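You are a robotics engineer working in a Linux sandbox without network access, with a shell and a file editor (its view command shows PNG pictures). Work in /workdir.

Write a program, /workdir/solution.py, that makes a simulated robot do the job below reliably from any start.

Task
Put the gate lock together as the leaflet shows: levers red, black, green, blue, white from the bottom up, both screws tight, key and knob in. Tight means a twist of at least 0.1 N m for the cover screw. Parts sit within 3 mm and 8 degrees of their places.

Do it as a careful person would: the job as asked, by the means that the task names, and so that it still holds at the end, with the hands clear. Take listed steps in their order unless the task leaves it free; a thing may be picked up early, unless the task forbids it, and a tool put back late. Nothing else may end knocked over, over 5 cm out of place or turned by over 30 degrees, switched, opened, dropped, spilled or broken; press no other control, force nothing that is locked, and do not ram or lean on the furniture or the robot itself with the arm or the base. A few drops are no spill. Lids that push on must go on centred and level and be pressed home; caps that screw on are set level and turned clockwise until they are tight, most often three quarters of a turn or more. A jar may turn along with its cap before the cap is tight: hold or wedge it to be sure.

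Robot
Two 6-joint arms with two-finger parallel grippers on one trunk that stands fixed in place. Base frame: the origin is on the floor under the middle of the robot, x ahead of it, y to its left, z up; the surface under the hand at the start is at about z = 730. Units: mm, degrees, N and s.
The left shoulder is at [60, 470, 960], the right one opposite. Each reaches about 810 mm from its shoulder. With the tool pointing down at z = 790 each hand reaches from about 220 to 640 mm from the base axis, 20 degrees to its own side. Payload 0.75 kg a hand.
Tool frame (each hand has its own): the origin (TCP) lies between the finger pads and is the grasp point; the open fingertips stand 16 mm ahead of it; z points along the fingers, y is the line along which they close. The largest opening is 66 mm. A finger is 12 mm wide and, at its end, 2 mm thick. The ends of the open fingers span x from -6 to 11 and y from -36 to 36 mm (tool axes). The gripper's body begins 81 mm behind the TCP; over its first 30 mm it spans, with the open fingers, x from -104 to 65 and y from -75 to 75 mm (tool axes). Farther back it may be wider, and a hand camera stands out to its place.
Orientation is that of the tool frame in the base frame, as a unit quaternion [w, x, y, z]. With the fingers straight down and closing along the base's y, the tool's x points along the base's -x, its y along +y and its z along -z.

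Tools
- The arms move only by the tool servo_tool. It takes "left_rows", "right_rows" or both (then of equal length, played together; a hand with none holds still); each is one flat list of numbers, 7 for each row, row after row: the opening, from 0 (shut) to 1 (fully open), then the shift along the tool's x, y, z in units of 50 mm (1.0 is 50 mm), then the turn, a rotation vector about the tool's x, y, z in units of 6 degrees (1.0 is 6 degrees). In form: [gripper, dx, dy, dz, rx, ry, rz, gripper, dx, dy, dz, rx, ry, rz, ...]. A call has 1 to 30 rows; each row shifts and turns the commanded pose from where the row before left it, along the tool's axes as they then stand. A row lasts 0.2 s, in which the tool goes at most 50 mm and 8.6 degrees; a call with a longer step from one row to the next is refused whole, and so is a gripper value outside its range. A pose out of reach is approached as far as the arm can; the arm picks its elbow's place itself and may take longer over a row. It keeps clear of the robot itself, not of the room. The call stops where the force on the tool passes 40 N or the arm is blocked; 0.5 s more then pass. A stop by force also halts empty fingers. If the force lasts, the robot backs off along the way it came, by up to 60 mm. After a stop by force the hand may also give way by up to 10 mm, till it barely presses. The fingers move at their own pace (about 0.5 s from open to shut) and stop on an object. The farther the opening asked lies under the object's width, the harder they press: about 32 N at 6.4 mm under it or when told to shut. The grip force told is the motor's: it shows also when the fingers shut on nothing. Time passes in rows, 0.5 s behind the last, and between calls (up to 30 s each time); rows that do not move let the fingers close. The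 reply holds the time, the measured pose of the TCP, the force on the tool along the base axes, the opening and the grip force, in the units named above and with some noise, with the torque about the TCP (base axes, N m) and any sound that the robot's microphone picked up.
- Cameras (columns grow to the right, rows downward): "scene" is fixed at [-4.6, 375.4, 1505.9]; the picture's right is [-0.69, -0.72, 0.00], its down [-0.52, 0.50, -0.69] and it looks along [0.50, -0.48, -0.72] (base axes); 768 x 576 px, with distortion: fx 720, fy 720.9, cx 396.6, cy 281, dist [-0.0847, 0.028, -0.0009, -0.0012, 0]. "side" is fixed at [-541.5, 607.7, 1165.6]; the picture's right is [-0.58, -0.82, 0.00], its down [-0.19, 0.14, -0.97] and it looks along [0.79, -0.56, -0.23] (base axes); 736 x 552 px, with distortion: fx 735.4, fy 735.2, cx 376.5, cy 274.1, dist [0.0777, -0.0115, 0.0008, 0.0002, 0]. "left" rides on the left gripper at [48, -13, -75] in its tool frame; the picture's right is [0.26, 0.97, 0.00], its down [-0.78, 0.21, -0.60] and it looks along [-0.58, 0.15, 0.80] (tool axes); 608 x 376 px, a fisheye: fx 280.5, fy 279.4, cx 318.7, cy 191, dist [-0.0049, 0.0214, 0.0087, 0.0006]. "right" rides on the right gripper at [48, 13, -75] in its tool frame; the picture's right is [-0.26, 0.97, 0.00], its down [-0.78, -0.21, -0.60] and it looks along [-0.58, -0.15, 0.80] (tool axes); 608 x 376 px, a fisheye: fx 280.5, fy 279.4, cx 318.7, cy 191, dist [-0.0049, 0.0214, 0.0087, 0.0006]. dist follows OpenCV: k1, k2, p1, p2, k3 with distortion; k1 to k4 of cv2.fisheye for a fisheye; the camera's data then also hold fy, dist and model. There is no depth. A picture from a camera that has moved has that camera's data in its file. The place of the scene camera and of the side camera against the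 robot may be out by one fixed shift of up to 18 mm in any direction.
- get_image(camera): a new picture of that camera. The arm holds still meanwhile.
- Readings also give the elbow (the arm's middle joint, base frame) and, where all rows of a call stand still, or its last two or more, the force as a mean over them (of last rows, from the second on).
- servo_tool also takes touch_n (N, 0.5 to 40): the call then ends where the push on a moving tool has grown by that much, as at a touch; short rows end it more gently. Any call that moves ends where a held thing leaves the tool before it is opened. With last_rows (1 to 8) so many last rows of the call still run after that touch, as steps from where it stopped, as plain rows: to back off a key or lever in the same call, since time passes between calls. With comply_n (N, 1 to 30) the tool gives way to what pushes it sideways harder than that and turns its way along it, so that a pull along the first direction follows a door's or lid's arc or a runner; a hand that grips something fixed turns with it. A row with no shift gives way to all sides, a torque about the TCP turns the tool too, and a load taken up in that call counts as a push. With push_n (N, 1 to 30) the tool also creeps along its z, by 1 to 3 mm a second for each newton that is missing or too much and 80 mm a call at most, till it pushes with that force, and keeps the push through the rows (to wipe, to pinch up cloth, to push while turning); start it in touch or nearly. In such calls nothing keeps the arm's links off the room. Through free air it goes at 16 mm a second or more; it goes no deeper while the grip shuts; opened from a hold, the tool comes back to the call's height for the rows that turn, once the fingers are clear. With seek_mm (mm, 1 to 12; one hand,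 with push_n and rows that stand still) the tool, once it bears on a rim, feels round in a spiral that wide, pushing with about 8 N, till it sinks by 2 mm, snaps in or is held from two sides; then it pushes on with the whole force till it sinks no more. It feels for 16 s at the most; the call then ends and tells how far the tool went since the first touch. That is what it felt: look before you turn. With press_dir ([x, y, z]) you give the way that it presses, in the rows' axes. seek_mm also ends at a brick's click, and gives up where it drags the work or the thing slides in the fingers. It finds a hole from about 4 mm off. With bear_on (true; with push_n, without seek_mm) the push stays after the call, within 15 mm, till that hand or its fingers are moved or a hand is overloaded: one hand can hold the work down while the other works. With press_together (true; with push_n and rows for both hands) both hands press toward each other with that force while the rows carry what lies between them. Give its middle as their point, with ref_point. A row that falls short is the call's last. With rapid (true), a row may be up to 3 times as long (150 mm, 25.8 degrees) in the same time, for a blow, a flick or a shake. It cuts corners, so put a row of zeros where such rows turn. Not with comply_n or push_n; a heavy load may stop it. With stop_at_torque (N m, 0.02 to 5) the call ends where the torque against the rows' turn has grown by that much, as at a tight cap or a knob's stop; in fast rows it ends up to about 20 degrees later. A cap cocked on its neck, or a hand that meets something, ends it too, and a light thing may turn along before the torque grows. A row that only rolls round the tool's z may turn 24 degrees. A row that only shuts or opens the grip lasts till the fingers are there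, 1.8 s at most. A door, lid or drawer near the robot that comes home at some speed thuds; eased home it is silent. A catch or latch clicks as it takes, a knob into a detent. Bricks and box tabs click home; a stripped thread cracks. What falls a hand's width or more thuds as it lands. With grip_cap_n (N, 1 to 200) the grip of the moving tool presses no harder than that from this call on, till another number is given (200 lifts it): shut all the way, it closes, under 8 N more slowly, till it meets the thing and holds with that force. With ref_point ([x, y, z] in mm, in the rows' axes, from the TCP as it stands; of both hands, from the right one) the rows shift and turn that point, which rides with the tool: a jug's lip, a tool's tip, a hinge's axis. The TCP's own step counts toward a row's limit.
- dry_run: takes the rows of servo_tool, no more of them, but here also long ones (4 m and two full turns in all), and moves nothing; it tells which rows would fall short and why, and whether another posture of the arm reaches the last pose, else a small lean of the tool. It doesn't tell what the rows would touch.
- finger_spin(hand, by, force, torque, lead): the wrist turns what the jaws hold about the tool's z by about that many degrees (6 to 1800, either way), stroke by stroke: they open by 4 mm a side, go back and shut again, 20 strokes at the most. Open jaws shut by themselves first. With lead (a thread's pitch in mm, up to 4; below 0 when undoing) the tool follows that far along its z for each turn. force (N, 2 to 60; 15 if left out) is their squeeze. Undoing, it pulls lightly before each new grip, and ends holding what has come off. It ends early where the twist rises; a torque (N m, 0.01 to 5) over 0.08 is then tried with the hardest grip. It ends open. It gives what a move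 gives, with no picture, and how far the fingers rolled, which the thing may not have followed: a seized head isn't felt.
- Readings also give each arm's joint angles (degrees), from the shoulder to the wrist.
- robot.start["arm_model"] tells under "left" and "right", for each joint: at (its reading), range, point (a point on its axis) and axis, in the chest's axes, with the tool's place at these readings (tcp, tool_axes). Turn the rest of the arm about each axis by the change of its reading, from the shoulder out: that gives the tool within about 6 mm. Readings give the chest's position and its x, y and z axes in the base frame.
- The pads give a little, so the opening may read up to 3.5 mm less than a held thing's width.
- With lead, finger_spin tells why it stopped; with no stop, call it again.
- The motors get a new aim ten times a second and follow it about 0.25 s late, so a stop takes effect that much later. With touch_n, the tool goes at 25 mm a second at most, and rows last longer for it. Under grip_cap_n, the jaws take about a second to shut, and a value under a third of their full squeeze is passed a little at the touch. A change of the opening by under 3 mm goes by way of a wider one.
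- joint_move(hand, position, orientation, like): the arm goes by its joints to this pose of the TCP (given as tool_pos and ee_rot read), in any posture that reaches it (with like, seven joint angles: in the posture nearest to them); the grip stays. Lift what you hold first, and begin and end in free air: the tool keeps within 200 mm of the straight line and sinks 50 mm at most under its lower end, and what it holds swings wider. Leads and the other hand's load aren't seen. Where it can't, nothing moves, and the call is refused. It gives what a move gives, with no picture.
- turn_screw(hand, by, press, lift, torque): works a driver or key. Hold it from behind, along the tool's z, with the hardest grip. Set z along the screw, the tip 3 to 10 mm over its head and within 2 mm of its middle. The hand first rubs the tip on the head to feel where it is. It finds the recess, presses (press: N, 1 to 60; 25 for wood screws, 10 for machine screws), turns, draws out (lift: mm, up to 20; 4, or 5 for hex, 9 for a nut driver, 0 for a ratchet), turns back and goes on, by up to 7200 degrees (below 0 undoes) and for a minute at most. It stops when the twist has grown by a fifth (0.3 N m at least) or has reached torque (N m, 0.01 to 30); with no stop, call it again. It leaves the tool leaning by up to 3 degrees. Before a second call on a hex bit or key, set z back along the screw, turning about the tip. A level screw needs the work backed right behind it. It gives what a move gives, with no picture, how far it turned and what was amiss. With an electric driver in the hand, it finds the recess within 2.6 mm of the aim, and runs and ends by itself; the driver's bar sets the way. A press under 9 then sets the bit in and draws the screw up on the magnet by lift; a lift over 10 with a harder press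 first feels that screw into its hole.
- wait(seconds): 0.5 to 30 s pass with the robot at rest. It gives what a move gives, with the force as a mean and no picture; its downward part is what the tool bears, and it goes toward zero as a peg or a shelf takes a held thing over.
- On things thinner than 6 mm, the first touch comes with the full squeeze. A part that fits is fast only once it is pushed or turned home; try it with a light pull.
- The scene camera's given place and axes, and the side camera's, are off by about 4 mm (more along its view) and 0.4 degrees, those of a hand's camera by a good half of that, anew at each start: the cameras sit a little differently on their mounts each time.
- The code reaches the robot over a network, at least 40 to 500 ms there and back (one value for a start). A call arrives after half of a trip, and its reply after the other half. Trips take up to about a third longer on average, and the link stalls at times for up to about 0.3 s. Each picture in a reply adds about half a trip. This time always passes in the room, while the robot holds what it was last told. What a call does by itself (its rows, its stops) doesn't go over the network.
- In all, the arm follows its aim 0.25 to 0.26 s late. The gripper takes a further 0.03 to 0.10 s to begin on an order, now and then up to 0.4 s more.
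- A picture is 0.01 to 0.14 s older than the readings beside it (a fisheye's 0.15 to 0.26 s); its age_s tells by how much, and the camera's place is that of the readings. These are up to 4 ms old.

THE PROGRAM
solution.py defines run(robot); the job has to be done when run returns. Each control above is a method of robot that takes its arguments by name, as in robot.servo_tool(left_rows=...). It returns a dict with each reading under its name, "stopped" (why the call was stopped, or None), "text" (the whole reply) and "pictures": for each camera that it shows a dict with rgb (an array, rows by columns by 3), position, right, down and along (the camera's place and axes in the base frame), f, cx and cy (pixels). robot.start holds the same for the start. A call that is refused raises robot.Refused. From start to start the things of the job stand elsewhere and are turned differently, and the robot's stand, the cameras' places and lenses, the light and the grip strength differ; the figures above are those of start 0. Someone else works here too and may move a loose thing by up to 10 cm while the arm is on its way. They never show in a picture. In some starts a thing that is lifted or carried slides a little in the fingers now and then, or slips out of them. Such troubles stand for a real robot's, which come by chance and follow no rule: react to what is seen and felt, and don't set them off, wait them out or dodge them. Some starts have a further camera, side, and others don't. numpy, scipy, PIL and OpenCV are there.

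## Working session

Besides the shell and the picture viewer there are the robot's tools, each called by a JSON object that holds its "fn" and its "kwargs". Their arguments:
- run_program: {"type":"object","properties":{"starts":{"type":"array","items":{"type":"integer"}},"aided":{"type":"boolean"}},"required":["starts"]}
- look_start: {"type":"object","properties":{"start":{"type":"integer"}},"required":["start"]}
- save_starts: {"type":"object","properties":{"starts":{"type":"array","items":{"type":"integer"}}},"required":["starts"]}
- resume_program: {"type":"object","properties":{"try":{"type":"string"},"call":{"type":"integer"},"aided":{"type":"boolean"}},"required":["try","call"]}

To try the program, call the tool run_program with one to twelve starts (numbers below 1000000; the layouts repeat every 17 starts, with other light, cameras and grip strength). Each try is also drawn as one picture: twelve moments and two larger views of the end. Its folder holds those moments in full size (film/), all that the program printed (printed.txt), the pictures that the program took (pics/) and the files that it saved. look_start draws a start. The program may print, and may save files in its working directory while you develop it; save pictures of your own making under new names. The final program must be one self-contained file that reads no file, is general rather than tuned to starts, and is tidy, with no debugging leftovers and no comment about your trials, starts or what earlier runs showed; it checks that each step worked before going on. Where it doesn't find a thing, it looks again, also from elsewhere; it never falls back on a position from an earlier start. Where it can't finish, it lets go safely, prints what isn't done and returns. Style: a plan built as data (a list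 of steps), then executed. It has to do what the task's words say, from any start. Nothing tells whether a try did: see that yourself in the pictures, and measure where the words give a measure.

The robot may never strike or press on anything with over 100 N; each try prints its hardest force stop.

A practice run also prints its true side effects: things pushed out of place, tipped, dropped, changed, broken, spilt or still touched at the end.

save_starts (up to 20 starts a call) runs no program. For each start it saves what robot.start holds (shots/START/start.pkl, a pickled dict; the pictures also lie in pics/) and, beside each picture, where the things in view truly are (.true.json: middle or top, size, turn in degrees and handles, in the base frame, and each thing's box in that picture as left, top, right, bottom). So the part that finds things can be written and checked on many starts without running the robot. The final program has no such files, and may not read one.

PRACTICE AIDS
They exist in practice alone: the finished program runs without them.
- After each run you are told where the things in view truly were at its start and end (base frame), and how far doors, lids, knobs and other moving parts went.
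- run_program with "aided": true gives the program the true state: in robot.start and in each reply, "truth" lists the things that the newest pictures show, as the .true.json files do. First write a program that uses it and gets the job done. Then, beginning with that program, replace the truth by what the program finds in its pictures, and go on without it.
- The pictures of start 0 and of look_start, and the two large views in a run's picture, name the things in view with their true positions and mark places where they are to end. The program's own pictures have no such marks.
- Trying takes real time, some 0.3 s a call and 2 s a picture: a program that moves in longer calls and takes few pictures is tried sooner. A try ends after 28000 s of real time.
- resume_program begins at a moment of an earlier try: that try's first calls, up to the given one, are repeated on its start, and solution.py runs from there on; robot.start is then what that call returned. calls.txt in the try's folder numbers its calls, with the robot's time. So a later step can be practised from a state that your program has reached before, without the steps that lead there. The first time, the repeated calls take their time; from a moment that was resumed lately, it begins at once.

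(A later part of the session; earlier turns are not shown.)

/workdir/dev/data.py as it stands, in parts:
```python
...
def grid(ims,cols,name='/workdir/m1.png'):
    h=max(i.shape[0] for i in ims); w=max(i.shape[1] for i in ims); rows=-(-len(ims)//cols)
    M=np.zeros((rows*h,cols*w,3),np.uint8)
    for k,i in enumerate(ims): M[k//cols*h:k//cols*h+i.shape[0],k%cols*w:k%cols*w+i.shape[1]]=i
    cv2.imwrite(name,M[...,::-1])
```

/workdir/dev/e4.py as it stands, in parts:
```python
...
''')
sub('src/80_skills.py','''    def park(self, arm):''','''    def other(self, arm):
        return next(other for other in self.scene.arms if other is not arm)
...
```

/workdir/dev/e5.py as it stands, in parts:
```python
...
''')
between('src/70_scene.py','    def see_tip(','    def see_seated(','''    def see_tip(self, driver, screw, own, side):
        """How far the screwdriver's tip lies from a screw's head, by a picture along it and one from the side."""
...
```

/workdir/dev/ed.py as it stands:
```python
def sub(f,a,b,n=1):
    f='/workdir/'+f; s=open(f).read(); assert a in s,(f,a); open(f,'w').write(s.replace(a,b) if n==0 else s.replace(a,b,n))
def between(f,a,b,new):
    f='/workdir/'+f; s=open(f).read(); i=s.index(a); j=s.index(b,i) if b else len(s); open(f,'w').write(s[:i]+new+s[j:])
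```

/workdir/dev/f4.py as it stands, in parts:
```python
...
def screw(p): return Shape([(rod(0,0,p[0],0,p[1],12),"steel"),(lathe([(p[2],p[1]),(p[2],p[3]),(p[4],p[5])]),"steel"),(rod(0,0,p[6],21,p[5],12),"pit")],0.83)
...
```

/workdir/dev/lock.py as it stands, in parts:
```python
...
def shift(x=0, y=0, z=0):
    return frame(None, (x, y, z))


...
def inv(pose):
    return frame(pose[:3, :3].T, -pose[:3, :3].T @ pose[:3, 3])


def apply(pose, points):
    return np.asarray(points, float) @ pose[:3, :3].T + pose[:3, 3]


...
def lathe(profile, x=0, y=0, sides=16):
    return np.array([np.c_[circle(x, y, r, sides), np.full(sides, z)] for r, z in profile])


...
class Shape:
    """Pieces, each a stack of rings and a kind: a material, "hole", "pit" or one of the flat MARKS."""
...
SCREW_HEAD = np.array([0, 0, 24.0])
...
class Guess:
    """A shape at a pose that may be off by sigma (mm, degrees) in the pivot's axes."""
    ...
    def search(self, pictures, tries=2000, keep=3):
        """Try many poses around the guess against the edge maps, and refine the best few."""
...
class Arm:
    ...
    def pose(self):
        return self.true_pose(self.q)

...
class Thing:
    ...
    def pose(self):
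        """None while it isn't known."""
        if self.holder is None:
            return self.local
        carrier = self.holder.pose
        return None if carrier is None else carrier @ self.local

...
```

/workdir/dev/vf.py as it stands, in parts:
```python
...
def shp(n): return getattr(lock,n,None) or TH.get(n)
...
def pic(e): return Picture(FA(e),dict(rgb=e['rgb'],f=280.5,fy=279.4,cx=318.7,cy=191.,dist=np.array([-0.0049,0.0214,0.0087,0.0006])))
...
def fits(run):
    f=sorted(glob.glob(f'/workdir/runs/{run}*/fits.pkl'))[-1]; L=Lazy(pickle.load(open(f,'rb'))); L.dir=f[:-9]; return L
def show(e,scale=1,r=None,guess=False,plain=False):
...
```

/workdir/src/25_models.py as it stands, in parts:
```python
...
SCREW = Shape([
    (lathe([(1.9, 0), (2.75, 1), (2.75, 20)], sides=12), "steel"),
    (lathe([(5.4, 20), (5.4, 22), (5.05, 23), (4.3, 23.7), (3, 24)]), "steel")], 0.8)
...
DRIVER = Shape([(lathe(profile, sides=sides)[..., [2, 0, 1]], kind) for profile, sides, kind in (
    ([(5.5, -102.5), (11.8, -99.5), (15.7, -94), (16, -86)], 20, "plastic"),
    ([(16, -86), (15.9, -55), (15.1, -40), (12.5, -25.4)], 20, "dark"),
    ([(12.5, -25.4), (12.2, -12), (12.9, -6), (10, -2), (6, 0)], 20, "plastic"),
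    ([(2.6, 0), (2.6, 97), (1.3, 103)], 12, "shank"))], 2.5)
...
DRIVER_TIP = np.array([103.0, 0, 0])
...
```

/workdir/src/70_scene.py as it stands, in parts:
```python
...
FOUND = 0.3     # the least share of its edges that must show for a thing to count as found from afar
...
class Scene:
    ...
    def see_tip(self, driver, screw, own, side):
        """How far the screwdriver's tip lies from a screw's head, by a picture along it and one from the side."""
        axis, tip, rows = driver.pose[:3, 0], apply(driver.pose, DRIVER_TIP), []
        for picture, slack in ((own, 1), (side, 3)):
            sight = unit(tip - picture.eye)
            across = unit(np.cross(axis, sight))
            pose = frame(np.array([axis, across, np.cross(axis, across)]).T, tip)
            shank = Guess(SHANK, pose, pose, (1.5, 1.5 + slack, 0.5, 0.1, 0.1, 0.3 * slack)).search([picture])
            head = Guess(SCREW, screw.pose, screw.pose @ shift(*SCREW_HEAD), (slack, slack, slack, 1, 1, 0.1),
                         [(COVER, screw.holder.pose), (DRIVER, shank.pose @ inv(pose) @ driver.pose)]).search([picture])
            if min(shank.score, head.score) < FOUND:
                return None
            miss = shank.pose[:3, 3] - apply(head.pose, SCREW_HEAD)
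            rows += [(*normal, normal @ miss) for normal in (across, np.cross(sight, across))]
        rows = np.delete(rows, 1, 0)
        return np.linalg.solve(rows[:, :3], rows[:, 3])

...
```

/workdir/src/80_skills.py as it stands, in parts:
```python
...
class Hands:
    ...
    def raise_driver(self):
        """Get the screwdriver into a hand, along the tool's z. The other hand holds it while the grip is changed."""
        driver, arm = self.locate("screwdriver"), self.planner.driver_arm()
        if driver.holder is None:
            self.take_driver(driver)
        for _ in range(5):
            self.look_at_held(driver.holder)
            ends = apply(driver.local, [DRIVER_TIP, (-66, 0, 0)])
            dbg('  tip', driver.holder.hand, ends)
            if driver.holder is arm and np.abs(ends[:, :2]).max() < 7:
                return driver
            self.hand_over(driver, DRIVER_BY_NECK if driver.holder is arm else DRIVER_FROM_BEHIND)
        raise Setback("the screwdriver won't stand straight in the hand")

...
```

View /workdir/m1.png

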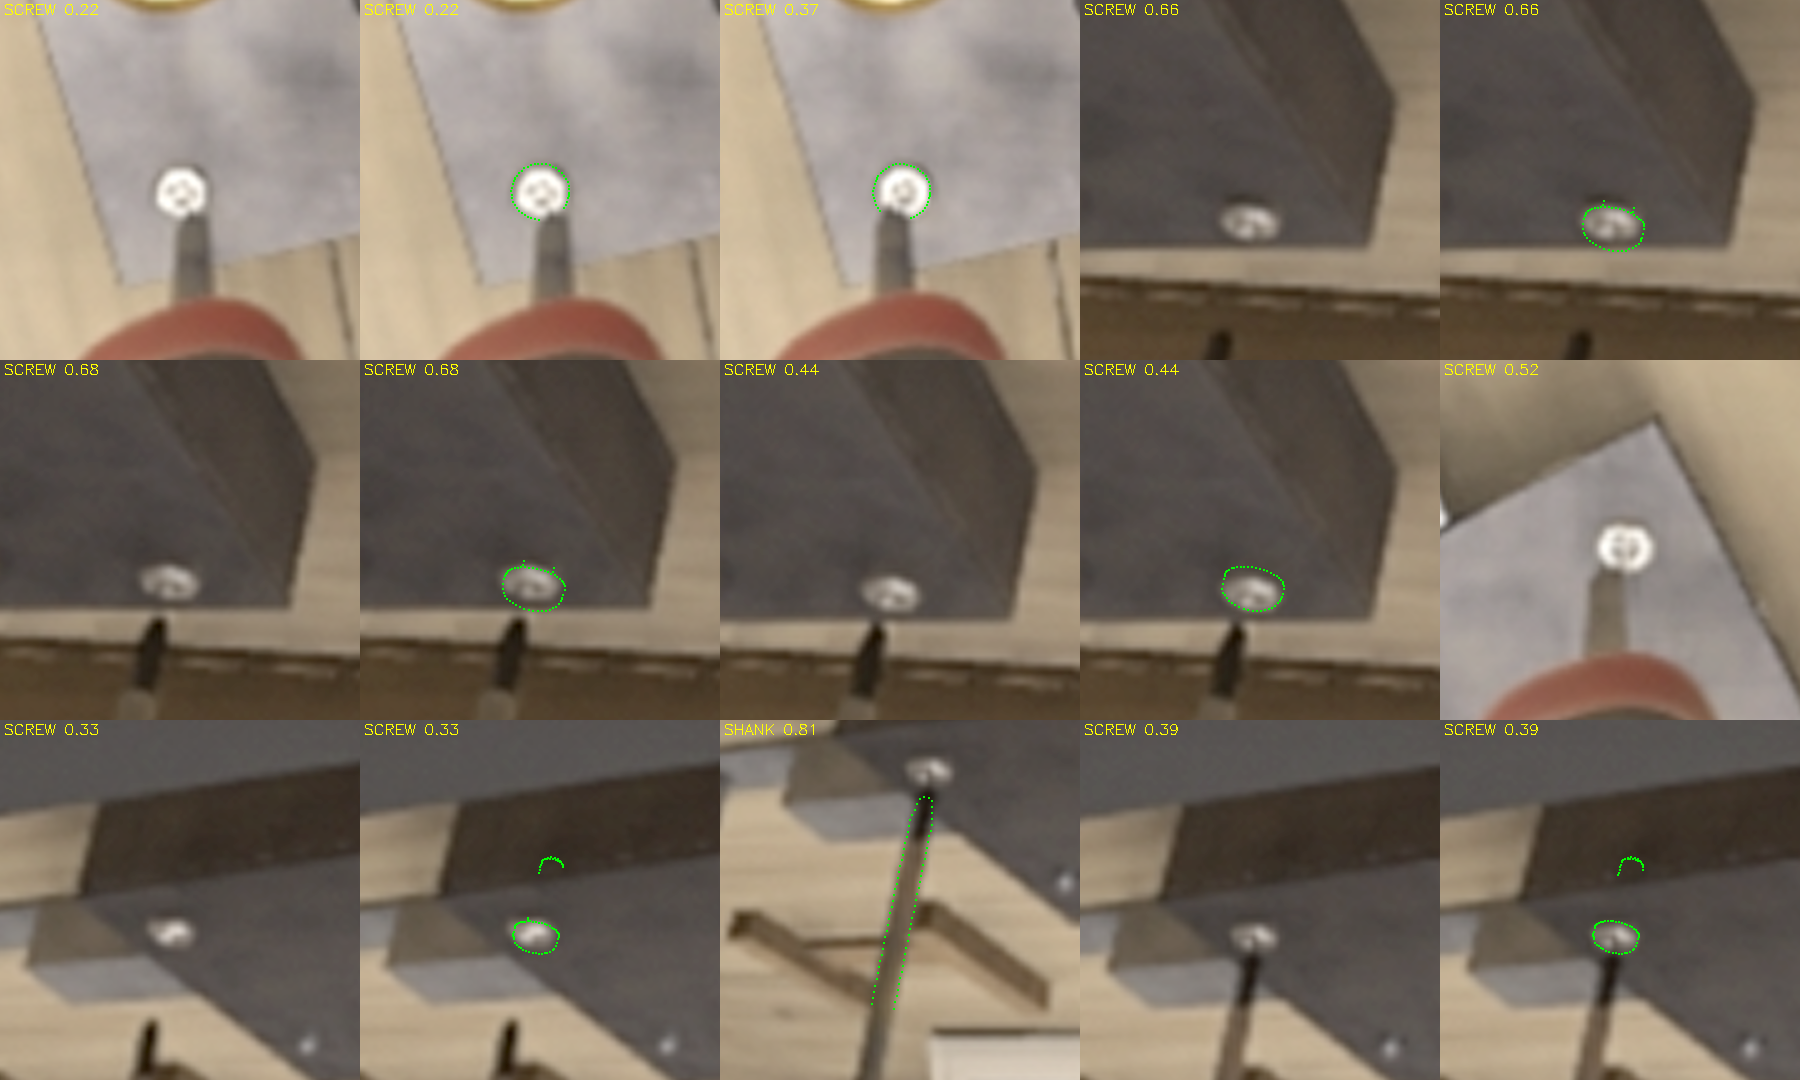

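```bash
cd /workdir; cat src/20_shapes.py src/25_models.py; tail -12 runs/060_start69/dbg.txt | cut -c1-200
```

```text
# ---------------------------------------------------------------- solid models

def circle(x, y, radius, sides):
    a = np.arange(sides) * 2 * np.pi / sides
    radius *= 1 + (np.pi / sides) ** 2 / 3
    return np.c_[x + radius * np.cos(a), y + radius * np.sin(a)]


def prism(outline, z0, z1):
    return np.array([np.c_[outline, np.full(len(outline), z)] for z in (z0, z1)], float)


def box(x0, x1, y0, y1, z0, z1):
    return prism([(x0, y0), (x1, y0), (x1, y1), (x0, y1)], z0, z1)


def lathe(profile, x=0, y=0, sides=16):
    return np.array([np.c_[circle(x, y, r, sides), np.full(sides, z)] for r, z in profile])


def rod(x, y, radius, z0, z1, sides=16):
    return lathe([(radius, z0), (radius, z1)], x, y, sides)


def area_normal(ring):
    return np.cross(ring - ring[0], np.roll(ring, -1, 0) - ring[0]).sum(0)


MARKS = ("line", "red", "black", "green", "blue", "white")


class Shape:
    """Pieces, each a stack of rings and a kind: a material, "hole", "pit" or one of the flat MARKS."""

    def __init__(self, pieces, step=2.0):
        self.pieces, self.step = pieces, step
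        lines, faces = [], []
        for rings, kind in pieces:
            if area_normal(rings[0]) @ (rings[-1] - rings[0]).mean(0) < 0:
                rings = rings[:, ::-1]
            lines += [(*line, rings.shape[1] == 4) for line in self._lines(rings, kind)]
            faces += self._faces(rings, kind)
        self.triangles, self.normals, self.signs = map(np.array, zip(*faces))
        start, end, first, second, marked, square = map(np.array, zip(*lines))
        lengths = np.linalg.norm(end - start, axis=1)
        counts = np.maximum(1, np.round(lengths / step)).astype(int)
        line = np.repeat(np.arange(len(counts)), counts)
        along = np.concatenate([(np.arange(n) + 0.5) / n for n in counts])
        self.points = start[line] + (end - start)[line] * along[:, None]
        self.tangents = unit(end - start)[line]
        self.lengths = (lengths / counts)[line]
        self.sides, self.square = (first[line], second[line]), square[line]
        self.sharp = (((first * second).sum(1) < 0.8) | marked)[line]
        solids = [rings for rings, kind in pieces if kind not in ("hole", "pit", *MARKS)]
        self.corners = np.concatenate([rings.reshape(-1, 3) for rings in solids])
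        self.middle = (self.corners.min(0) + self.corners.max(0)) / 2
        self.radius = np.linalg.norm(self.corners - self.middle, axis=1).max()
        self.blocks = np.array([self._block(rings) for rings in solids])

    def square_parts(self):
        """The same shape, with only the edges of its square pieces counting."""
        shape = Shape(self.pieces, self.step)
        shape.lengths = shape.lengths * shape.square
        return shape

    @staticmethod
    def _normals(rings, kind):
        """Outward normals of the bottom cap, the side faces and the top cap."""
        following = np.roll(rings, -1, 1)
        sides = unit(np.cross(following[1:] - rings[:-1], rings[1:] - following[:-1]))
        top, bottom = unit(area_normal(rings[-1])), -unit(area_normal(rings[0]))
        return top if kind == "pit" else bottom, -sides if kind in ("hole", "pit") else sides, top

    def _lines(self, rings, kind):
        bottom, sides, top = self._normals(rings, kind)
        levels, n = rings.shape[:2]
        if kind in MARKS:
            return [(rings[-1, j - 1], rings[-1, j], top, top, True) for j in range(n)]
        normals = np.concatenate([np.tile(bottom, (1, n, 1)), sides, np.tile(top, (1, n, 1))])
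        return ([(rings[i, j], rings[i, (j + 1) % n], normals[i, j], normals[i + 1, j], False)
                 for i in range(levels) for j in range(n)]
                + [(rings[i, j], rings[i + 1, j], sides[i, j - 1], sides[i, j], False)
                   for i in range(levels - 1) for j in range(n)])

    def _faces(self, rings, kind):
        """Triangles with a sign: the caps of holes and pits cancel the faces that they lie in."""
        if kind in MARKS:
            return []
        bottom, sides, top = self._normals(rings, kind)
        levels, n = rings.shape[:2]
        faces = []
        for i, j in itertools.product(range(levels - 1), range(n)):
            a, b, c, d = rings[i, j], rings[i, (j + 1) % n], rings[i + 1, (j + 1) % n], rings[i + 1, j]
            faces += [((a, b, c), sides[i, j], 1), ((a, c, d), sides[i, j], 1)]
        for ring, normal, cut in ((rings[0], bottom, kind == "hole"), (rings[-1], top, kind in ("hole", "pit"))):
            areas = np.cross(ring[1:-1] - ring[0], ring[2:] - ring[0]) @ top
            faces += [((ring[0], ring[j], ring[j + 1]), normal, np.sign(area) * (-1 if cut else 1))
                      for j, area in enumerate(areas, 1) if abs(area) > 1e-6]
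        return faces

    @staticmethod
    def _block(rings):
        """The room that a piece takes as seen from above: middle, half size, radius of its corners, and top."""
        low, high = rings.min((0, 1)), rings.max((0, 1))
        half = (high - low)[:2] / 2
        round_piece = abs(half[0] - half[1]) < 0.01 and rings.shape[1] > 8
        return np.r_[low[:2] + half, half, half[0] * round_piece, high[2]]

    def hits(self, eye, points):
        """Which faces, of those that are turned to the eye, lie between it and each point."""
        facing = np.flatnonzero(((eye - self.triangles[:, 0]) * self.normals).sum(1) > 0)
        corners = self.triangles[facing] - eye
        planes = np.cross(corners, np.roll(corners, -1, 1))
        volume = (planes[:, 0] * corners[:, 2]).sum(1)
        planes = (planes * np.sign(volume)[:, None, None]).astype(np.float32)
        rays = (points - eye - 0.7 * unit(points - eye) + (3e-4, 6e-4, 1e-4)).astype(np.float32)
        a, b, c = (rays @ planes[:, k].T for k in range(3))
        return facing, (a > 0) & (b > 0) & (c > 0) & (a + b + c > np.abs(volume).astype(np.float32))

    def hides(self, eye, points):
        facing, crossed = self.hits(eye, points)
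        return crossed @ self.signs[facing].astype(np.float32) > 0.5

    def seen_edges(self, eye):
        view = unit(eye - self.points)
        a, b = ((view * normals).sum(1) for normals in self.sides)
        index = np.flatnonzero(np.where(self.sharp, (a > 0.03) | (b > 0.03), a * b < 0))
        return index[~self.hides(eye, self.points[index] + 0.15 * (self.sides[0] + self.sides[1])[index])]

    def distance(self, points):
        """Rough distance of each point from the solid and the room under it, below zero inside."""
        rounding, dz = self.blocks[:, 4], points[:, 2:] - self.blocks[:, 5]
        dx, dy = (np.abs(points[:, [k]] - self.blocks[:, k]) - self.blocks[:, k + 2] + rounding for k in (0, 1))
        flat = np.hypot(np.maximum(dx, 0), np.maximum(dy, 0)) + np.minimum(np.maximum(dx, dy), 0) - rounding
        return (np.hypot(np.maximum(flat, 0), np.maximum(dz, 0)) + np.minimum(np.maximum(flat, dz), 0)).min(1)


# The origin of each model lies in its bottom face. The case's x points to the end with the gaps.

CASE = Shape([
    (box(-85, 85, -60, -56, 0, 29), "dark"), (box(-85, 85, 56, 60, 0, 29), "dark"),
    (box(-85, -81, -56, 56, 0, 29), "dark"), (box(-81, 85, -56, 56, 0, 4), "dark"),
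    (box(81, 85, -56, -16, 4, 29), "dark"), (box(81, 85, 12, 35, 4, 29), "dark"),
    (box(81, 85, 54.6, 56, 4, 29), "dark"),
    (rod(-68, 43, 7.6, 4, 29), "dark"), (rod(-68, 43, 2.6, 12, 29, 12), "pit"),
    (rod(66, -43, 7.6, 4, 29), "dark"), (rod(66, -43, 2.6, 12, 29, 12), "pit"),
    (lathe([(3.9, 4), (3.9, 35), (2.7, 37)], -40, -2), "dark"), (rod(2, -36, 1.9, 4, 27, 12), "dark"),
    (lathe([(3, 4), (3, 34.5), (1.8, 36.5)], 66, 23, 12), "dark"),
    (rod(-18, 32, 13.6, 4, 8.2, 24), "dark"), (rod(-18, 32, 10.4, 4, 8.2, 24), "pit"),
    (box(-48, -44.7, 24.4, 55.5, 4, 14), "dark"), (box(10.5, 30, 41.7, 44.8, 4, 14), "dark")], 2.5)

BOLT = Shape([
    (box(22.2, 77.4, -12.5, 12.5, 0, 24.1), "steel"), (box(-78, 22.2, -11.6, 11.6, 0, 3.3), "steel"),
    (box(-74.4, -47.4, -5, 5, 0, 3.3), "hole"), (box(-20.6, -15.6, -2.8, 2.8, 3.3, 23.5), "steel")])

LATCH = Shape([
    (prism([(30.4, 0), (72, 0), (72, 4), (57.6, 23.9), (30.4, 23.9)], -8.75, 8.75)[..., [0, 2, 1]], "steel"),
    (box(-72.2, 30.4, 2, 9.2, 0, 11.2), "steel"), (box(-72.2, -64.3, -21.4, 2, 0, 17), "steel")])

RING = Shape([(rod(0, 0, 9.2, 0, 8.6, 20), "brass"), (rod(0, 0, 2.75, 0, 8.6, 12), "hole")], 1.0)

FOLLOWER = Shape([
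    (rod(0, 0, 10.2, 0, 24.2, 24), "brass"), (box(-4.3, 4.3, -4.3, 4.3, 0, 24.2), "hole"),
    (box(-16.05, -8.4, -10.95, 10.95, 5.75, 16.45), "brass")], 1.2)

KEYHOLE = np.r_[np.roll(circle(2, -36.3, 6.1, 12), 2, 0)[:-1], [(-1.1, -54.5), (5.1, -54.5)]]
COVER = Shape([
    (box(-85, 85, -60, 60, 0, 2.6), "dark"), (lathe([(16, 2.6), (16, 9.3), (13.1, 12.7)], -18, 32, 24), "brass"),
    (rod(-18, 32, 6.05, 0, 12.7), "hole"), (prism(KEYHOLE, 0, 2.6), "hole"),
    (rod(-68, 43, 3.4, 0, 2.6, 12), "hole"), (rod(66, -43, 3.4, 0, 2.6, 12), "hole"),
    (rod(-40, -2, 4.55, 0, 2.6, 12), "hole"), (rod(66, 23, 3.7, 0, 2.6, 12), "hole")])

SCREW = Shape([
    (lathe([(1.9, 0), (2.75, 1), (2.75, 20)], sides=12), "steel"),
    (lathe([(5.4, 20), (5.4, 22), (5.05, 23), (4.3, 23.7), (3, 24)]), "steel")], 0.8)
SCREW_HEAD = np.array([0, 0, 24.0])

KEY = Shape([
    (rod(0, 68, 17.85, -2.9, 2.9, 24)[..., [2, 0, 1]], "steel"),
    (rod(0, 68, 13.2, -2.9, 2.9, 24)[..., [2, 0, 1]], "hole"),
    (rod(0, 0, 4.7, 0, 52.3), "steel"), (box(-1.75, 1.75, -16.2, -4.1, 0.8, 15), "steel")], 1.5)

KNOB = Shape([
    (box(-3.7, 3.7, -3.7, 3.7, -0.6, 31), "steel"), (rod(0, 0, 10.8, 31, 37, 20), "brass"), (rod(0, 0, 8, 37, 44), "brass"),
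    (lathe([(11, 44), (17, 47), (20.9, 51), (23, 57), (22.2, 62), (19, 68), (10, 71.5), (2, 72.5)], sides=24), "brass")],
    1.5)

DRIVER = Shape([(lathe(profile, sides=sides)[..., [2, 0, 1]], kind) for profile, sides, kind in (
    ([(5.5, -102.5), (11.8, -99.5), (15.7, -94), (16, -86)], 20, "plastic"),
    ([(16, -86), (15.9, -55), (15.1, -40), (12.5, -25.4)], 20, "dark"),
    ([(12.5, -25.4), (12.2, -12), (12.9, -6), (10, -2), (6, 0)], 20, "plastic"),
    ([(2.6, 0), (2.6, 97), (1.3, 103)], 12, "shank"))], 2.5)
# The outline of the shank's end, to be turned toward the camera; its origin is the tip.
SHANK = Shape([(prism([(-55, -2.6), (-6, -2.6), (0, -1.3), (0, 1.3), (-6, 2.6), (-55, 2.6)], -0.02, 0), "shank")], 1.5)
SHANK.lengths = SHANK.lengths * (SHANK.points[:, 0] > -54) * (SHANK.points[:, 2] == 0)
DRIVER_TIP = np.array([103.0, 0, 0])
DRIVER_REST = shift(z=12) @ turn("y", 4.6)

TRUNK = Shape([(box(-100, 183, -650, 650, 600, 836), "dark")], 200)
KEY_BLOCK = Shape([(box(-100, 100, -27, 27, 0, 30), "wood")], 3)
KEY_IN_BLOCK = shift(-50, 0, 6)


def lever(colour, belly, gate):
    """The origin lies in the pivot hole; the belly and the gate in the window differ by colour."""
    low, high = gate - 3.6, gate + 3.6
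    body = [(-11, -15), (22.3, -15), (34.1, -15 - belly), (50.1, -15 - belly), (61.5, -15), (66, -15), (66, 15),
            (-11, 15)]
    window = [(30.1, -11.6), (38, -11.6), (38, low), (48.1, low), (48.1, -11.6), (56, -11.6), (56, 5.7),
              (48.1, 5.7), (48.1, high), (38, high), (38, 5.7), (30.1, 5.7)]
    top = 3.6
    return Shape([(prism(body, 0, top), "brass"), (rod(0, 0, 4.6, 0, top), "hole"), (prism(window, 0, top), "hole"),
                  (box(8.1, 25.9, -15, 15, top, top + 0.05), colour)], 1.5)


def finger_pieces(side, grow=0.0):
    """One finger, its tip on the tool's middle plane: a wedge, a knuckle and a base."""
    g = grow
    wedge = np.array([[(22.8 + g, 7.3 - g, -57), (23.3 + g, 32.8 + g, -57), (-21.6 - g, 32.8 + g, -57),
                       (-27.6 - g, 7.3 - g, -57)],
                      [(8.8 + g, -g, 16 + g), (8.8 + g, 1.5 + g, 16 + g), (-1.2 - g, 1.5 + g, 16 + g),
                       (-1.2 - g, -g, 16 + g)]])
    knuckle = rod(18.8, -49.9, 8.8 + g, 7.3 - g, 25.7 + g, 20)[..., [0, 2, 1]]
    window = np.array([[(2.5, 1.75 + y, -1.6), (11, 6.1 + y, -45), (-13.3, 6.1 + y, -45)] for y in (0.01, -0.01)])
    pieces = [(wedge, "dark"), (knuckle, "dark"), (box(-22, 23, 7, 34, -90, -57), "dark"), (window, "line")]
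    return [(rings * (1, side, 1), kind) for rings, kind in pieces]


FINGERS = {side: Shape(finger_pieces(side), 1.5) for side in (-1, 1)}
FINGER_SHADOWS = {side: Shape(finger_pieces(side, 1.0)[:3], 50) for side in (-1, 1)}


def finger_shadows(tool, width):
    return [(FINGER_SHADOWS[side], tool @ shift(y=side * width / 2)) for side in (-1, 1)]


def finger_pair(width):
    """The edges of both fingers that stand out well in the hand's own picture."""
    shape = Shape([(rings + (0, side * width / 2, 0), kind) for side in (-1, 1) for rings, kind in finger_pieces(side)],
                  1.5)
    x, z = shape.points[:, 0], shape.points[:, 2]
    shape.lengths = shape.lengths * ((z > -36) | ((z > -50) & (x < -15)) | ((z > -57) & (x > 24)))
    return shape
  grope 2.0 False 2.4 [1.39 1.65 2.47] [ 0.2  0.7 -1.2]
  lower [1.48 1.66 2.37] [-3.8 -2.7  8.9]
  grope 2.8 False 2.4 [1.86 2.04 2.69] [ 1.4  3.3 -0.5]
  lower [1.87 1.89 2.47] [-2.3 -1.9  8.8]
  grip right 56 -> 55.5 0.1
   #112 c477 COVER 0.70/334 [ 0.09  0.21  0.07 -0.1  -0.16  0.15]
   #113 c477 COVER 0.70/333 [ 0.09  0.23  0.07 -0.11 -0.16  0.14]
   #114 c477 KNOB 0.53/271 [ 0.79  0.79  0.16 -0.1   0.03  0.1 ]
   #115 c477 KNOB 0.76/397 [-0.09  0.33  2.06  0.04 -0.24 -1.35]
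  turn 2
  seated knob True [ 0.06  0.35  2.06  0.04 -0.24 -1.35]
  TRUE 20 knob [ -1.3   1.1  -0.4 -94. ]
```

```bash
cd /workdir/dev; cat > h1.py <<'EOF'
from vf import *
L=fits('060'); ids=[29,37,41,45,75,79,39,43,47,77,81]
def run(sh,show_=False):
    out=[];ims=[]
    for i in ids:
        e=L[i]; p=pic(e); g=e['guess']@shift(*SCREW_HEAD); s=e['sigma'][0]
        sol=[(shp(n),T) for n,T in e['solids'] if n=='DRIVER']
        f=Guess(sh,g,g,(s,s,s,1,1,.1),sol).search([p]); out.append(f.score)
        if show_:
            lock.TMP=sh; ims.append(show(dict(e,name='TMP',fit=f.pose,score=f.score),8,16))
    if show_: grid(ims,6)
    return np.array(out)
for r in (4.4,4.6,4.8,5.0,5.2):
  for h in (1,1.6,2.2):
    sh=Shape([(lathe([(r,-h),(.85*r,-.35*h),(.55*r,0)]),'steel')],0.8)
    o=run(sh); print(r,h,o.round(2),o[:6].mean().round(2),o[6:].mean().round(2))
r,h=4.8,1.6
run(Shape([(lathe([(r,-h),(.85*r,-.35*h),(.55*r,0)]),'steel')],0.8),True)
EOF
OMP_NUM_THREADS=1 python3 h1.py
```

```text
4.4 1 [0.94 0.92 0.72 0.82 0.63 0.59 0.57 0.46 0.53 0.63 0.64] 0.77 0.57
4.4 1.6 [0.95 0.93 0.72 0.81 0.65 0.6  0.65 0.62 0.61 0.67 0.67] 0.78 0.64
4.4 2.2 [0.95 0.93 0.73 0.82 0.66 0.6  0.72 0.75 0.76 0.7  0.69] 0.78 0.72
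4.6 1 [0.95 0.94 0.83 0.87 0.71 0.62 0.64 0.54 0.59 0.64 0.67] 0.82 0.62
4.6 1.6 [0.95 0.94 0.83 0.86 0.74 0.63 0.72 0.7  0.7  0.69 0.69] 0.82 0.7
4.6 2.2 [0.95 0.94 0.82 0.87 0.76 0.63 0.78 0.81 0.83 0.72 0.72] 0.83 0.77
4.8 1 [0.84 0.84 0.86 0.87 0.79 0.56 0.7  0.66 0.68 0.7  0.75] 0.79 0.7
4.8 1.6 [0.85 0.85 0.87 0.87 0.81 0.56 0.79 0.8  0.81 0.72 0.71] 0.8 0.77
4.8 2.2 [0.85 0.84 0.86 0.85 0.83 0.58 0.84 0.87 0.89 0.73 0.76] 0.8 0.82
5.0 1 [0.67 0.74 0.72 0.76 0.75 0.48 0.76 0.74 0.76 0.74 0.77] 0.69 0.75
5.0 1.6 [0.67 0.74 0.73 0.75 0.77 0.49 0.83 0.86 0.87 0.75 0.74] 0.69 0.81
5.0 2.2 [0.67 0.72 0.73 0.73 0.8  0.49 0.89 0.91 0.92 0.74 0.8 ] 0.69 0.85
5.2 1 [0.51 0.61 0.59 0.65 0.68 0.45 0.79 0.81 0.81 0.74 0.75] 0.58 0.78
5.2 1.6 [0.5  0.61 0.57 0.63 0.69 0.45 0.85 0.9  0.89 0.76 0.78] 0.57 0.83
5.2 2.2 [0.49 0.59 0.56 0.59 0.71 0.44 0.89 0.93 0.92 0.74 0.83] 0.56 0.86
```

View /workdir/m1.png

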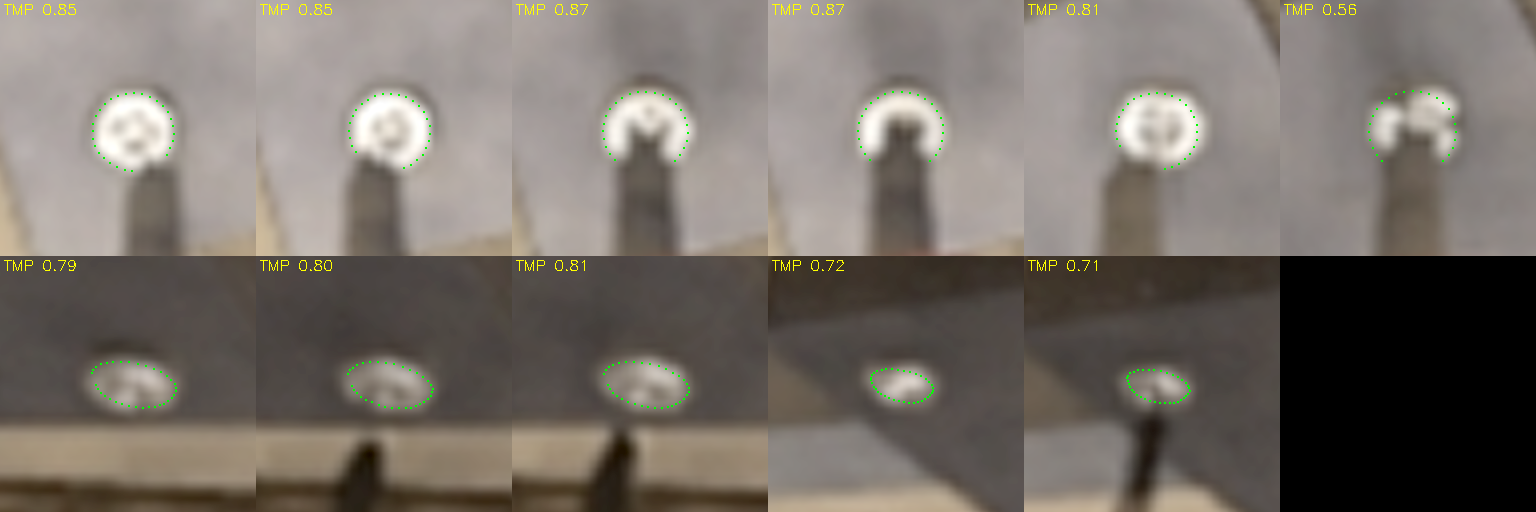

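```bash
cd /workdir/dev; cat > e1.py <<'EOF'
from ed import *
sub('src/25_models.py','''SCREW_HEAD = np.array([0, 0, 24.0])
''','''SCREW_HEAD = np.array([0, 0, 24.0])
DOME = Shape([(lathe([(4.8, -2.3), (4.1, -0.8), (2.6, 0)]), "steel")], 0.8)      # what shines of a screw's head
''')
sub('src/70_scene.py','''        axis, tip, rows = driver.pose[:3, 0], apply(driver.pose, DRIVER_TIP), []
''','''        axis, tip, top, rows = driver.pose[:3, 0], apply(driver.pose, DRIVER_TIP), screw.pose @ shift(*SCREW_HEAD), []
''')
between('src/70_scene.py','''            head = Guess(SCREW, screw.pose''','''            rows += [(*normal''','''            head = Guess(DOME, top, top, (slack, slack, slack, 1, 1, 0.1),
                         [(DRIVER, shank.pose @ inv(pose) @ driver.pose)]).search([picture])
            if min(shank.score, head.score) < FOUND:
                return None
            miss = (shank.pose - head.pose)[:3, 3]
''')
sub('src/80_skills.py','np.abs(ends[:, :2]).max() < 7:','np.abs(ends[:, :2]).max() < 10:')
EOF
python3 e1.py; sed -n '/def see_tip/,/def see_seated/p' ../src/70_scene.py; cat ed.py; cd ..; for d in runs/0[2-6]*; do n=$(grep -c "^STEP" $d/dbg.txt 2>/dev/null); s=$(grep "!!" $d/dbg.txt 2>/dev/null | grep -v "torque grew" | cut -c1-170 | head -3); echo "$d steps=$n $s"; done 2>/dev/null | head -150
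```

```text
    def see_tip(self, driver, screw, own, side):
        """How far the screwdriver's tip lies from a screw's head, by a picture along it and one from the side."""
        axis, tip, top, rows = driver.pose[:3, 0], apply(driver.pose, DRIVER_TIP), screw.pose @ shift(*SCREW_HEAD), []
        for picture, slack in ((own, 1), (side, 3)):
            sight = unit(tip - picture.eye)
            across = unit(np.cross(axis, sight))
            pose = frame(np.array([axis, across, np.cross(axis, across)]).T, tip)
            shank = Guess(SHANK, pose, pose, (1.5, 1.5 + slack, 0.5, 0.1, 0.1, 0.3 * slack)).search([picture])
            head = Guess(DOME, top, top, (slack, slack, slack, 1, 1, 0.1),
                         [(DRIVER, shank.pose @ inv(pose) @ driver.pose)]).search([picture])
            if min(shank.score, head.score) < FOUND:
                return None
            miss = (shank.pose - head.pose)[:3, 3]
            rows += [(*normal, normal @ miss) for normal in (across, np.cross(sight, across))]
        rows = np.delete(rows, 1, 0)
        return np.linalg.solve(rows[:, :3], rows[:, 3])

    def see_seated(self, thing, picture, seat):
def sub(f,a,b,n=1):
    f='/workdir/'+f; s=open(f).read(); assert a in s,(f,a); open(f,'w').write(s.replace(a,b) if n==0 else s.replace(a,b,n))
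def between(f,a,b,new):
    f='/workdir/'+f; s=open(f).read(); i=s.index(a); j=s.index(b,i) if b else len(s); open(f,'w').write(s[:i]+new+s[j:])
runs/020_start1 steps=0 
runs/021_start1 steps=2 
runs/022_start1 steps=2   !! servo_tool 101 stopped in row 4 (right hand): the arm was blocked; the commanded pose is now the measured one ["right joints allow a turn about the tool's z of: [70.
runs/023_start1 steps=0   !! servo_tool 104 stopped in row 1 (right hand): the arm was blocked; the commanded pose is now the measured one ["right joints allow a turn about the tool's z of: [100
  !! servo_tool 107 stopped in row 1 (right hand): the arm was blocked; the commanded pose is now the measured one ["right joints allow a turn about the tool's z of: [100
  !! servo_tool 108 stopped in row 3 (right hand): the force on the tool passed its limit at 40 N (the readings are from after the stop); the commanded pose is now the me
runs/024_start1 steps=0   !! wait 79 None []
  !! wait 97 None []
runs/025_start1 steps=2 
runs/026_start1 steps=0 
runs/027_start1 steps=0   !! finger_spin 125 the grip shut on nothing ['fingers rolled: 151.0', 'strokes: 3', 'stopped: the grip shut on nothing']
  !! finger_spin 127 the jaws are shut, and hold nothing ['fingers rolled: 0.0', 'strokes: 0', 'stopped: the jaws are shut, and hold nothing']
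  !! finger_spin 129 the jaws are shut, and hold nothing ['fingers rolled: 0.0', 'strokes: 0', 'stopped: the jaws are shut, and hold nothing']
runs/028_start1 steps=0   !! finger_spin 125 None ['fingers rolled: 450.0', 'strokes: 5']
  !! finger_spin 127 the grip shut on nothing ['fingers rolled: 60.0', 'strokes: 1', 'stopped: the grip shut on nothing']
runs/029_start1 steps=0 
runs/030_start1 steps=0   !! servo_tool 190 stopped in row 9 (left hand): the held thing left the tool; the commanded pose is now the measured one ["left joints allow a turn about the tool's z o
runs/031_start1 steps=0   !! servo_tool 253 stopped in row 1 (left hand): the held thing left the tool; the commanded pose is now the measured one ["left joints allow a turn about the tool's z o
runs/032_start1 steps=0 
runs/033_start1 steps=0 
runs/034_start1 steps=0 
runs/035_start1 steps=6 
runs/036_start1 steps=0 
runs/036_start2 steps=0 
runs/036_start3 steps=0 
runs/036_start4 steps=0 
runs/037_start1 steps=14 
runs/037_start2 steps=5 
runs/037_start3 steps=10 
runs/037_start5 steps=7 
runs/038_start1 steps=0 
runs/039_start1 steps=0 
runs/040_start1 steps=0 
runs/041_start1 steps=0   !! servo_tool 543 stopped in row 4 (right hand): the arm was blocked (upper arm on something outside); the commanded pose is now the measured one ["right joints allow a
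runs/042_start1 steps=0   !! finger_spin 653 None ['fingers rolled: 45.0', 'strokes: 1']
runs/043_start17 steps=3 
runs/043_start18 steps=16 
runs/043_start21 steps=10   !! servo_tool 285 stopped in row 11 (left hand): the held thing left the tool; the commanded pose is now the measured one ["left joints allow a turn about the tool's z 
runs/043_start31 steps=9 
runs/044_start1 steps=0 
runs/045_start34 steps=16   !! servo_tool 820 stopped in row 2 (right hand): the held thing left the tool; the commanded pose is now the measured one ["right joints allow a turn about the tool's z
  !! servo_tool 940 stopped in row 2 (right hand): the held thing left the tool; the commanded pose is now the measured one ["right joints allow a turn about the tool's z
runs/045_start35 steps=1 
runs/045_start36 steps=1 
runs/045_start37 steps=1 
runs/045_start38 steps=1 
runs/045_start39 steps=1 
runs/045_start40 steps=1 
runs/045_start41 steps=16 
runs/045_start42 steps=1 
runs/045_start43 steps=1 
runs/045_start44 steps=1 
runs/045_start46 steps=1 
runs/046_start52 steps=14   !! servo_tool 850 stopped in row 1 (right hand): the force on the tool passed its limit at 40 N (the readings are from after the stop); the commanded pose is now the me
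  !! servo_tool 983 stopped in row 1 (left hand): the force on the tool passed its limit at 40 N (the readings are from after the stop); the commanded pose is now the mea
runs/046_start53 steps=13 
runs/046_start54 steps=6 
runs/046_start55 steps=18   !! servo_tool 527 stopped in row 4 (right hand): the held thing left the tool; the commanded pose is now the measured one ["right joints allow a turn about the tool's z
  !! servo_tool 977 stopped in row 5 (right hand): the held thing left the tool; the commanded pose is now the measured one ["right joints allow a turn about the tool's z
runs/046_start56 steps=16   !! servo_tool 435 stopped in row 7 (right hand): the held thing left the tool; the commanded pose is now the measured one ["right joints allow a turn about the tool's z
  !! servo_tool 478 stopped in row 6 (right hand): the held thing left the tool; the commanded pose is now the measured one ["right joints allow a turn about the tool's z
  !! servo_tool 761 stopped in row 1 (right hand): the force on the tool passed its limit at 40 N (the readings are from after the stop); the commanded pose is now the me
runs/046_start57 steps=3   !! servo_tool 75 stopped in row 3 (right hand): the arm was blocked (hand on something outside); the commanded pose is now the measured one ["right joints allow a turn 
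  !! servo_tool 78 stopped in row 3 (right hand): the arm was blocked (hand on something outside); the commanded pose is now the measured one ["right joints allow a turn 
  !! servo_tool 79 stopped in row 4 (right hand): the arm was blocked (hand on something outside); the commanded pose is now the measured one ["right joints allow a turn 
runs/046_start58 steps=14   !! servo_tool 731 stopped in row 1 (right hand): the force on the tool passed its limit at 40 N (the readings are from after the stop); the commanded pose is now the me
runs/046_start60 steps=16   !! servo_tool 478 stopped in row 6 (right hand): the held thing left the tool; the commanded pose is now the measured one ["right joints allow a turn about the tool's z
  !! servo_tool 489 stopped in row 5 (right hand): the held thing left the tool; the commanded pose is now the measured one ["right joints allow a turn about the tool's z
  !! servo_tool 1483 stopped in row 6 (right hand): the held thing left the tool; the commanded pose is now the measured one ["right joints allow a turn about the tool's 
runs/047_start69 steps=7 
runs/047_start70 steps=5 
runs/047_start72 steps=7 
runs/048_start69 steps=1   !! servo_tool 143 stopped in row 1 (right hand): the held thing left the tool; the commanded pose is now the measured one ["right joints allow a turn about the tool's z
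runs/049_start69 steps=1 
runs/050_start69 steps=1 
runs/051_start69 steps=2   !! turn_screw 173 the bit has found no recess ['turned: 48.0', 'stopped: the bit has found no recess']
runs/052_start69 steps=1 
runs/053_start69 steps=5   !! turn_screw 207 the bit has found no recess ['turned: 121.0', 'stopped: the bit has found no recess']
  !! turn_screw 247 the bit has left its recess ['turned: 18.0', 'stopped: the bit has left its recess']
runs/054_start69 steps=1 
runs/055_start69 steps=2 
runs/056_start69 steps=3 
runs/057_start69 steps=3   !! turn_screw 190 the bit has left its recess ['turned: 27.0', 'stopped: the bit has left its recess']
  !! turn_screw 256 the bit has slid off the head ['turned: 18.0', 'stopped: the bit has slid off the head']
runs/058_start69 steps=3   !! servo_tool 241 stopped in row 7 (left hand): the arm was blocked (hand on the other arm); the commanded pose is now the measured one ['left hand out of reach, approa
runs/059_start69 steps=4 
runs/060_start69 steps=5 
```

```bash
cd /workdir; for d in 043_start21 046_start55 046_start56 046_start60; do echo == $d; cat runs/$d/printed.txt | cut -c1-150 | head -20; grep -n -B6 -A5 "held thing left" runs/$d/dbg.txt | cut -c1-150 | grep -v "#" | head -40; done
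```

```text
== 043_start21
put the follower in: the case isn't where it was
put the follower in: stopped in row 11 (left hand): the held thing left the tool; the commanded pose is now the measured one
put the follower in: the follower isn't where it was
put the follower in: the follower isn't where it was
put the follower in: the follower isn't where it was
FAILED 9 from call 248
end 333 489.4
cpu 109
318-  SETBACK 275 the case isn't where it was
322-  find case True [442.64 -14.47 730.     0.     0.   -84.33]
323-  move left lean 25 w 20 cost 1.2 True [318.79 440.34 899.41] [472.71   6.6  734.  ]
324:  !! servo_tool 285 stopped in row 11 (left hand): the held thing left the tool; the commanded pose is now the measured one ["left joints allow a 
325:  SETBACK 285 stopped in row 11 (left hand): the held thing left the tool; the commanded pose is now the measured one
326-  grip left 5.1 -> 6.0 0.0
327-  find follower False False
328-  find follower True [ 359.21  405.72  729.08    0.1     0.03 -154.36]
329-  move left lean 14 w 20 cost 3.3 True [359.21 405.72 729.08] [472.71   6.6  734.  ]
== 046_start55
put the knob in: the knob won't go in
put the knob in: the knob won't go in
put the knob in: the knob won't go in
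put the knob in: stopped in row 5 (right hand): the held thing left the tool; the commanded pose is now the measured one
put the knob in: the knob is nowhere to be seen
FAILED 17 from call 622
end 1043 1453.9
cpu 159 MB 377
575-  grip right 21 -> 20.6 0.1
578-  approach 4.5 [-0.56  0.2  -0.44] [ 0.07 -0.09 -0.24]
579-  lower [1.18 1.45 2.89] [-4.3 -5.1  7.2]
580-  grip right 0 -> 9.5 23.5
581:  !! servo_tool 527 stopped in row 4 (right hand): the held thing left the tool; the commanded pose is now the measured one ["right joints allow a
582:  roll 315 None stopped in row 4 (right hand): the held thing left the tool; 0.037 -117 0.0 [-0.7 -0.1  0.3] [([453.0, 26.0, 755.0], -45.0), ([378
583-  grip right 21 -> 20.9 0.2
586-  approach 4.5 [1.3  0.58 0.5 ] [0.21 0.21 0.1 ]
587-  lower [-0.37  0.49  3.02] [-2.3 -1.2 13.1]
--
959-  grope 2.0 True 6.9 [ 0.03 -0.4   4.96] [ 2.2  1.3 -2.2]
960-  lower [1.07 0.71 2.88] [-6.1 -5.3  6.4]
961-  grope 2.0 False 2.9 [1.26 0.87 2.91] [ 0.3  0.  -0.2]
962-  lower [1.28 0.88 2.98] [-0.7 -2.1  3.3]
963-  grope 2.8 False 3.0 [ 0.14 -0.04  3.08] [ 3.1  2.  -2. ]
964-  lower [0.35 0.35 3.08] [-2.9 -1.9  6.5]
965:  !! servo_tool 977 stopped in row 5 (right hand): the held thing left the tool; the commanded pose is now the measured one ["right joints allow a
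966:  SETBACK 977 stopped in row 5 (right hand): the held thing left the tool; the commanded pose is now the measured one
967-  find knob False False
968-  find knob False False
969-  find knob False False
970-  find knob False False
971-  find knob False False
== 046_start56
put the follower in: the follower isn't where it was
put the first screw in: the first screw isn't where it was
put the second screw in: the second screw doesn't show between the fingers
put the second screw in: the second screw doesn't show between the fingers
put the second screw in: the second screw doesn't show between the fingers
put the second screw in: the second screw doesn't show between the fingers
put the second screw in: the second screw doesn't show between the fingers
FAILED 14 from call 568
tighten the second screw: the second screw doesn't come tight
tighten the second screw: the second screw doesn't come tight
tighten the second screw: the second screw doesn't come tight
tighten the second screw: the second screw doesn't come tight
tighten the second screw: the second screw doesn't come tight
FAILED 15 from call 598
end 1546 1961.4
cpu 160 MB 282
481-  grip right 21 -> 21.4 0.1
484-  approach 4.5 [0.37 0.54 0.02] [0.23 0.19 0.01]
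485-  lower [0.86 0.76 0.77] [-3.4 -3.   1.1]
486-  grip right 0 -> 9.7 33.4
487:  !! servo_tool 435 stopped in row 7 (right hand): the held thing left the tool; the commanded pose is now the measured one ["right joints allow a
488:  roll 315 None stopped in row 7 (right hand): the held thing left the tool; 0.027 -59 0.0 [-2.3 -1.7  0.4] [([437.0, -60.0, 758.0], -14.0)]
489-  grip right 21 -> 21.2 0.0
492-  approach 4.5 [-0.48 -0.97 -1.68] [-0.05 -0.27 -0.03]
493-  lower [0.73 0.34 1.61] [-5.  -4.7  5.3]
--
512-  MOVED white-marked lock lever [395.0, -117.0, 756.0] [398.0, -114.0, 756.0] -85.0 -85.0
515-  approach 4.5 [0.48 0.03 0.45] [ 0.21 -0.09 -0.  ]
516-  lower [-0.85  0.58  3.27] [-5.1 -5.3  8.1]
517-  grip right 0 -> 9.8 33.0
518:  !! servo_tool 478 stopped in row 6 (right hand): the held thing left the tool; the commanded pose is now the measured one ["right joints allow a
519:  roll 315 None stopped in row 6 (right hand): the held thing left the tool; -0.001 -82 0.1 [-0.8 -1.5 -0.6] [([442.0, -55.0, 756.0], 149.0)]
520-  grip right 21 -> 21.0 0.0
523-  approach 4.5 [0.23 0.43 2.23] [-0.1  -0.32 -0.17]
524-  lower [-0.25  0.32  5.28] [-2.4 -3.8  6. ]
== 046_start60
tighten the first screw: the first screw doesn't come tight
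tighten the first screw: the first screw doesn't come tight
tighten the first screw: the first screw doesn't come tight
tighten the first screw: the first screw doesn't come tight
tighten the first screw: the first screw doesn't come tight
FAILED 13 from call 406
tighten the second screw: the second screw doesn't come tight
tighten the second screw: the second screw doesn't come tight
tighten the second screw: the second screw doesn't come tight
tighten the second screw: the second screw doesn't come tight
tighten the second screw: the second screw doesn't come tight
FAILED 15 from call 1422
end 2402 3093.7
cpu 236 MB 280
514-  grip right 21 -> 20.6 0.0
517-  approach 4.5 [ 0.29 -0.65  0.29] [-0.24 -0.13 -0.21]
518-  lower [1.05 1.   3.11] [-4.5 -3.6  5.6]
519-  grip right 0 -> 9.7 20.6
520:  !! servo_tool 478 stopped in row 6 (right hand): the held thing left the tool; the commanded pose is now the measured one ["right joints allow a
521:  roll 315 None stopped in row 6 (right hand): the held thing left the tool; 0.045 -72 0.0 [-0.1 -0.4 -0.7] [([467.0, -132.0, 756.0], -7.0)]
522-  grip right 21 -> 21.0 0.1
525-  approach 4.5 [-0.42 -1.08  0.06] [-0.23  0.08 -0.12]
526-  lower [1.21 0.61 3.24] [-3.2 -3.6 12.2]
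527-  grip right 0 -> 9.9 19.6
528:  !! servo_tool 489 stopped in row 5 (right hand): the held thing left the tool; the commanded pose is now the measured one ["right joints allow a
529:  roll 315 None stopped in row 5 (right hand): the held thing left the tool; 0.033 -96 0.1 [-1.6 -1.1 -0.3] [([462.0, -132.0, 756.0], -63.0)]
530-  grip right 21 -> 20.7 0.1
533-  approach 4.5 [ 0.87 -1.53  0.46] [ 0.22  0.16 -0.18]
534-  lower [1.2  0.27 5.13] [-3.3 -2.8 16. ]
--
1187-  grip right 21 -> 20.7 0.1
1190-  approach 4.5 [-0.28  0.14 -0.32] [-0.15  0.04 -0.02]
1191-  lower [0.59 0.48 1.81] [-5.  -3.4 18. ]
1192-  grip right 0 -> 9.6 20.2
1193:  !! servo_tool 1483 stopped in row 6 (right hand): the held thing left the tool; the commanded pose is now the measured one ["right joints allow
1194:  roll 315 None stopped in row 6 (right hand): the held thing left the tool; 0.016 -79 0.0 [ 0.  -0.2  0.1] [([524.0, -124.0, 755.0], 8.0), ([408
1195-  grip right 21 -> 20.8 0.0
1198-  approach 4.5 [0.93 0.92 0.97] [0.15 0.04 0.09]
1199-  lower [ 0.62 -0.21  2.49] [-2.5 -1.8 10.5]
1200-  grip right 0 -> 9.8 20.1
1201:  !! servo_tool 1494 stopped in row 5 (right hand): the held thing left the tool; the commanded pose is now the measured one ["right joints allow
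1202:  roll 315 None stopped in row 5 (right hand): the held thing left the tool; 0.016 -84 0.1 [-0.1 -1.5 -0.9] [([523.0, -124.0, 755.0], 8.0), ([406
1203-  grip right 21 -> 20.9 0.1
1206-  approach 4.5 [0.16 0.18 0.04] [-0.03 -0.04 -0.08]
1207-  lower [0.44 0.59 3.17] [-2.7 -1.3 10.8]
1208-  grip right 0 -> 9.7 20.0
1209:  !! servo_tool 1505 stopped in row 6 (right hand): the held thing left the tool; the commanded pose is now the measured one ["right joints allow
1210:  roll 315 None stopped in row 6 (right hand): the held thing left the tool; -0.004 -81 0.0 [-0.2 -0.2  0.4] [([523.0, -124.0, 755.0], 8.0), ([40
1211-  grip right 21 -> 21.1 0.1
1214-  approach 4.5 [-0.85  0.58 -0.72] [-0.05 -0.47  0.1 ]
1215-  lower [0.07 0.07 3.06] [-5.  -3.4 19.4]
1216-  grip right 0 -> 9.8 20.2
1217:  !! servo_tool 1516 stopped in row 6 (right hand): the held thing left the tool; the commanded pose is now the measured one ["right joints allow
1218:  roll 315 None stopped in row 6 (right hand): the held thing left the tool; 0.014 -79 0.0 [-0.2 -0.4  0.4] [([523.0, -124.0, 755.0], 8.0), ([406
```

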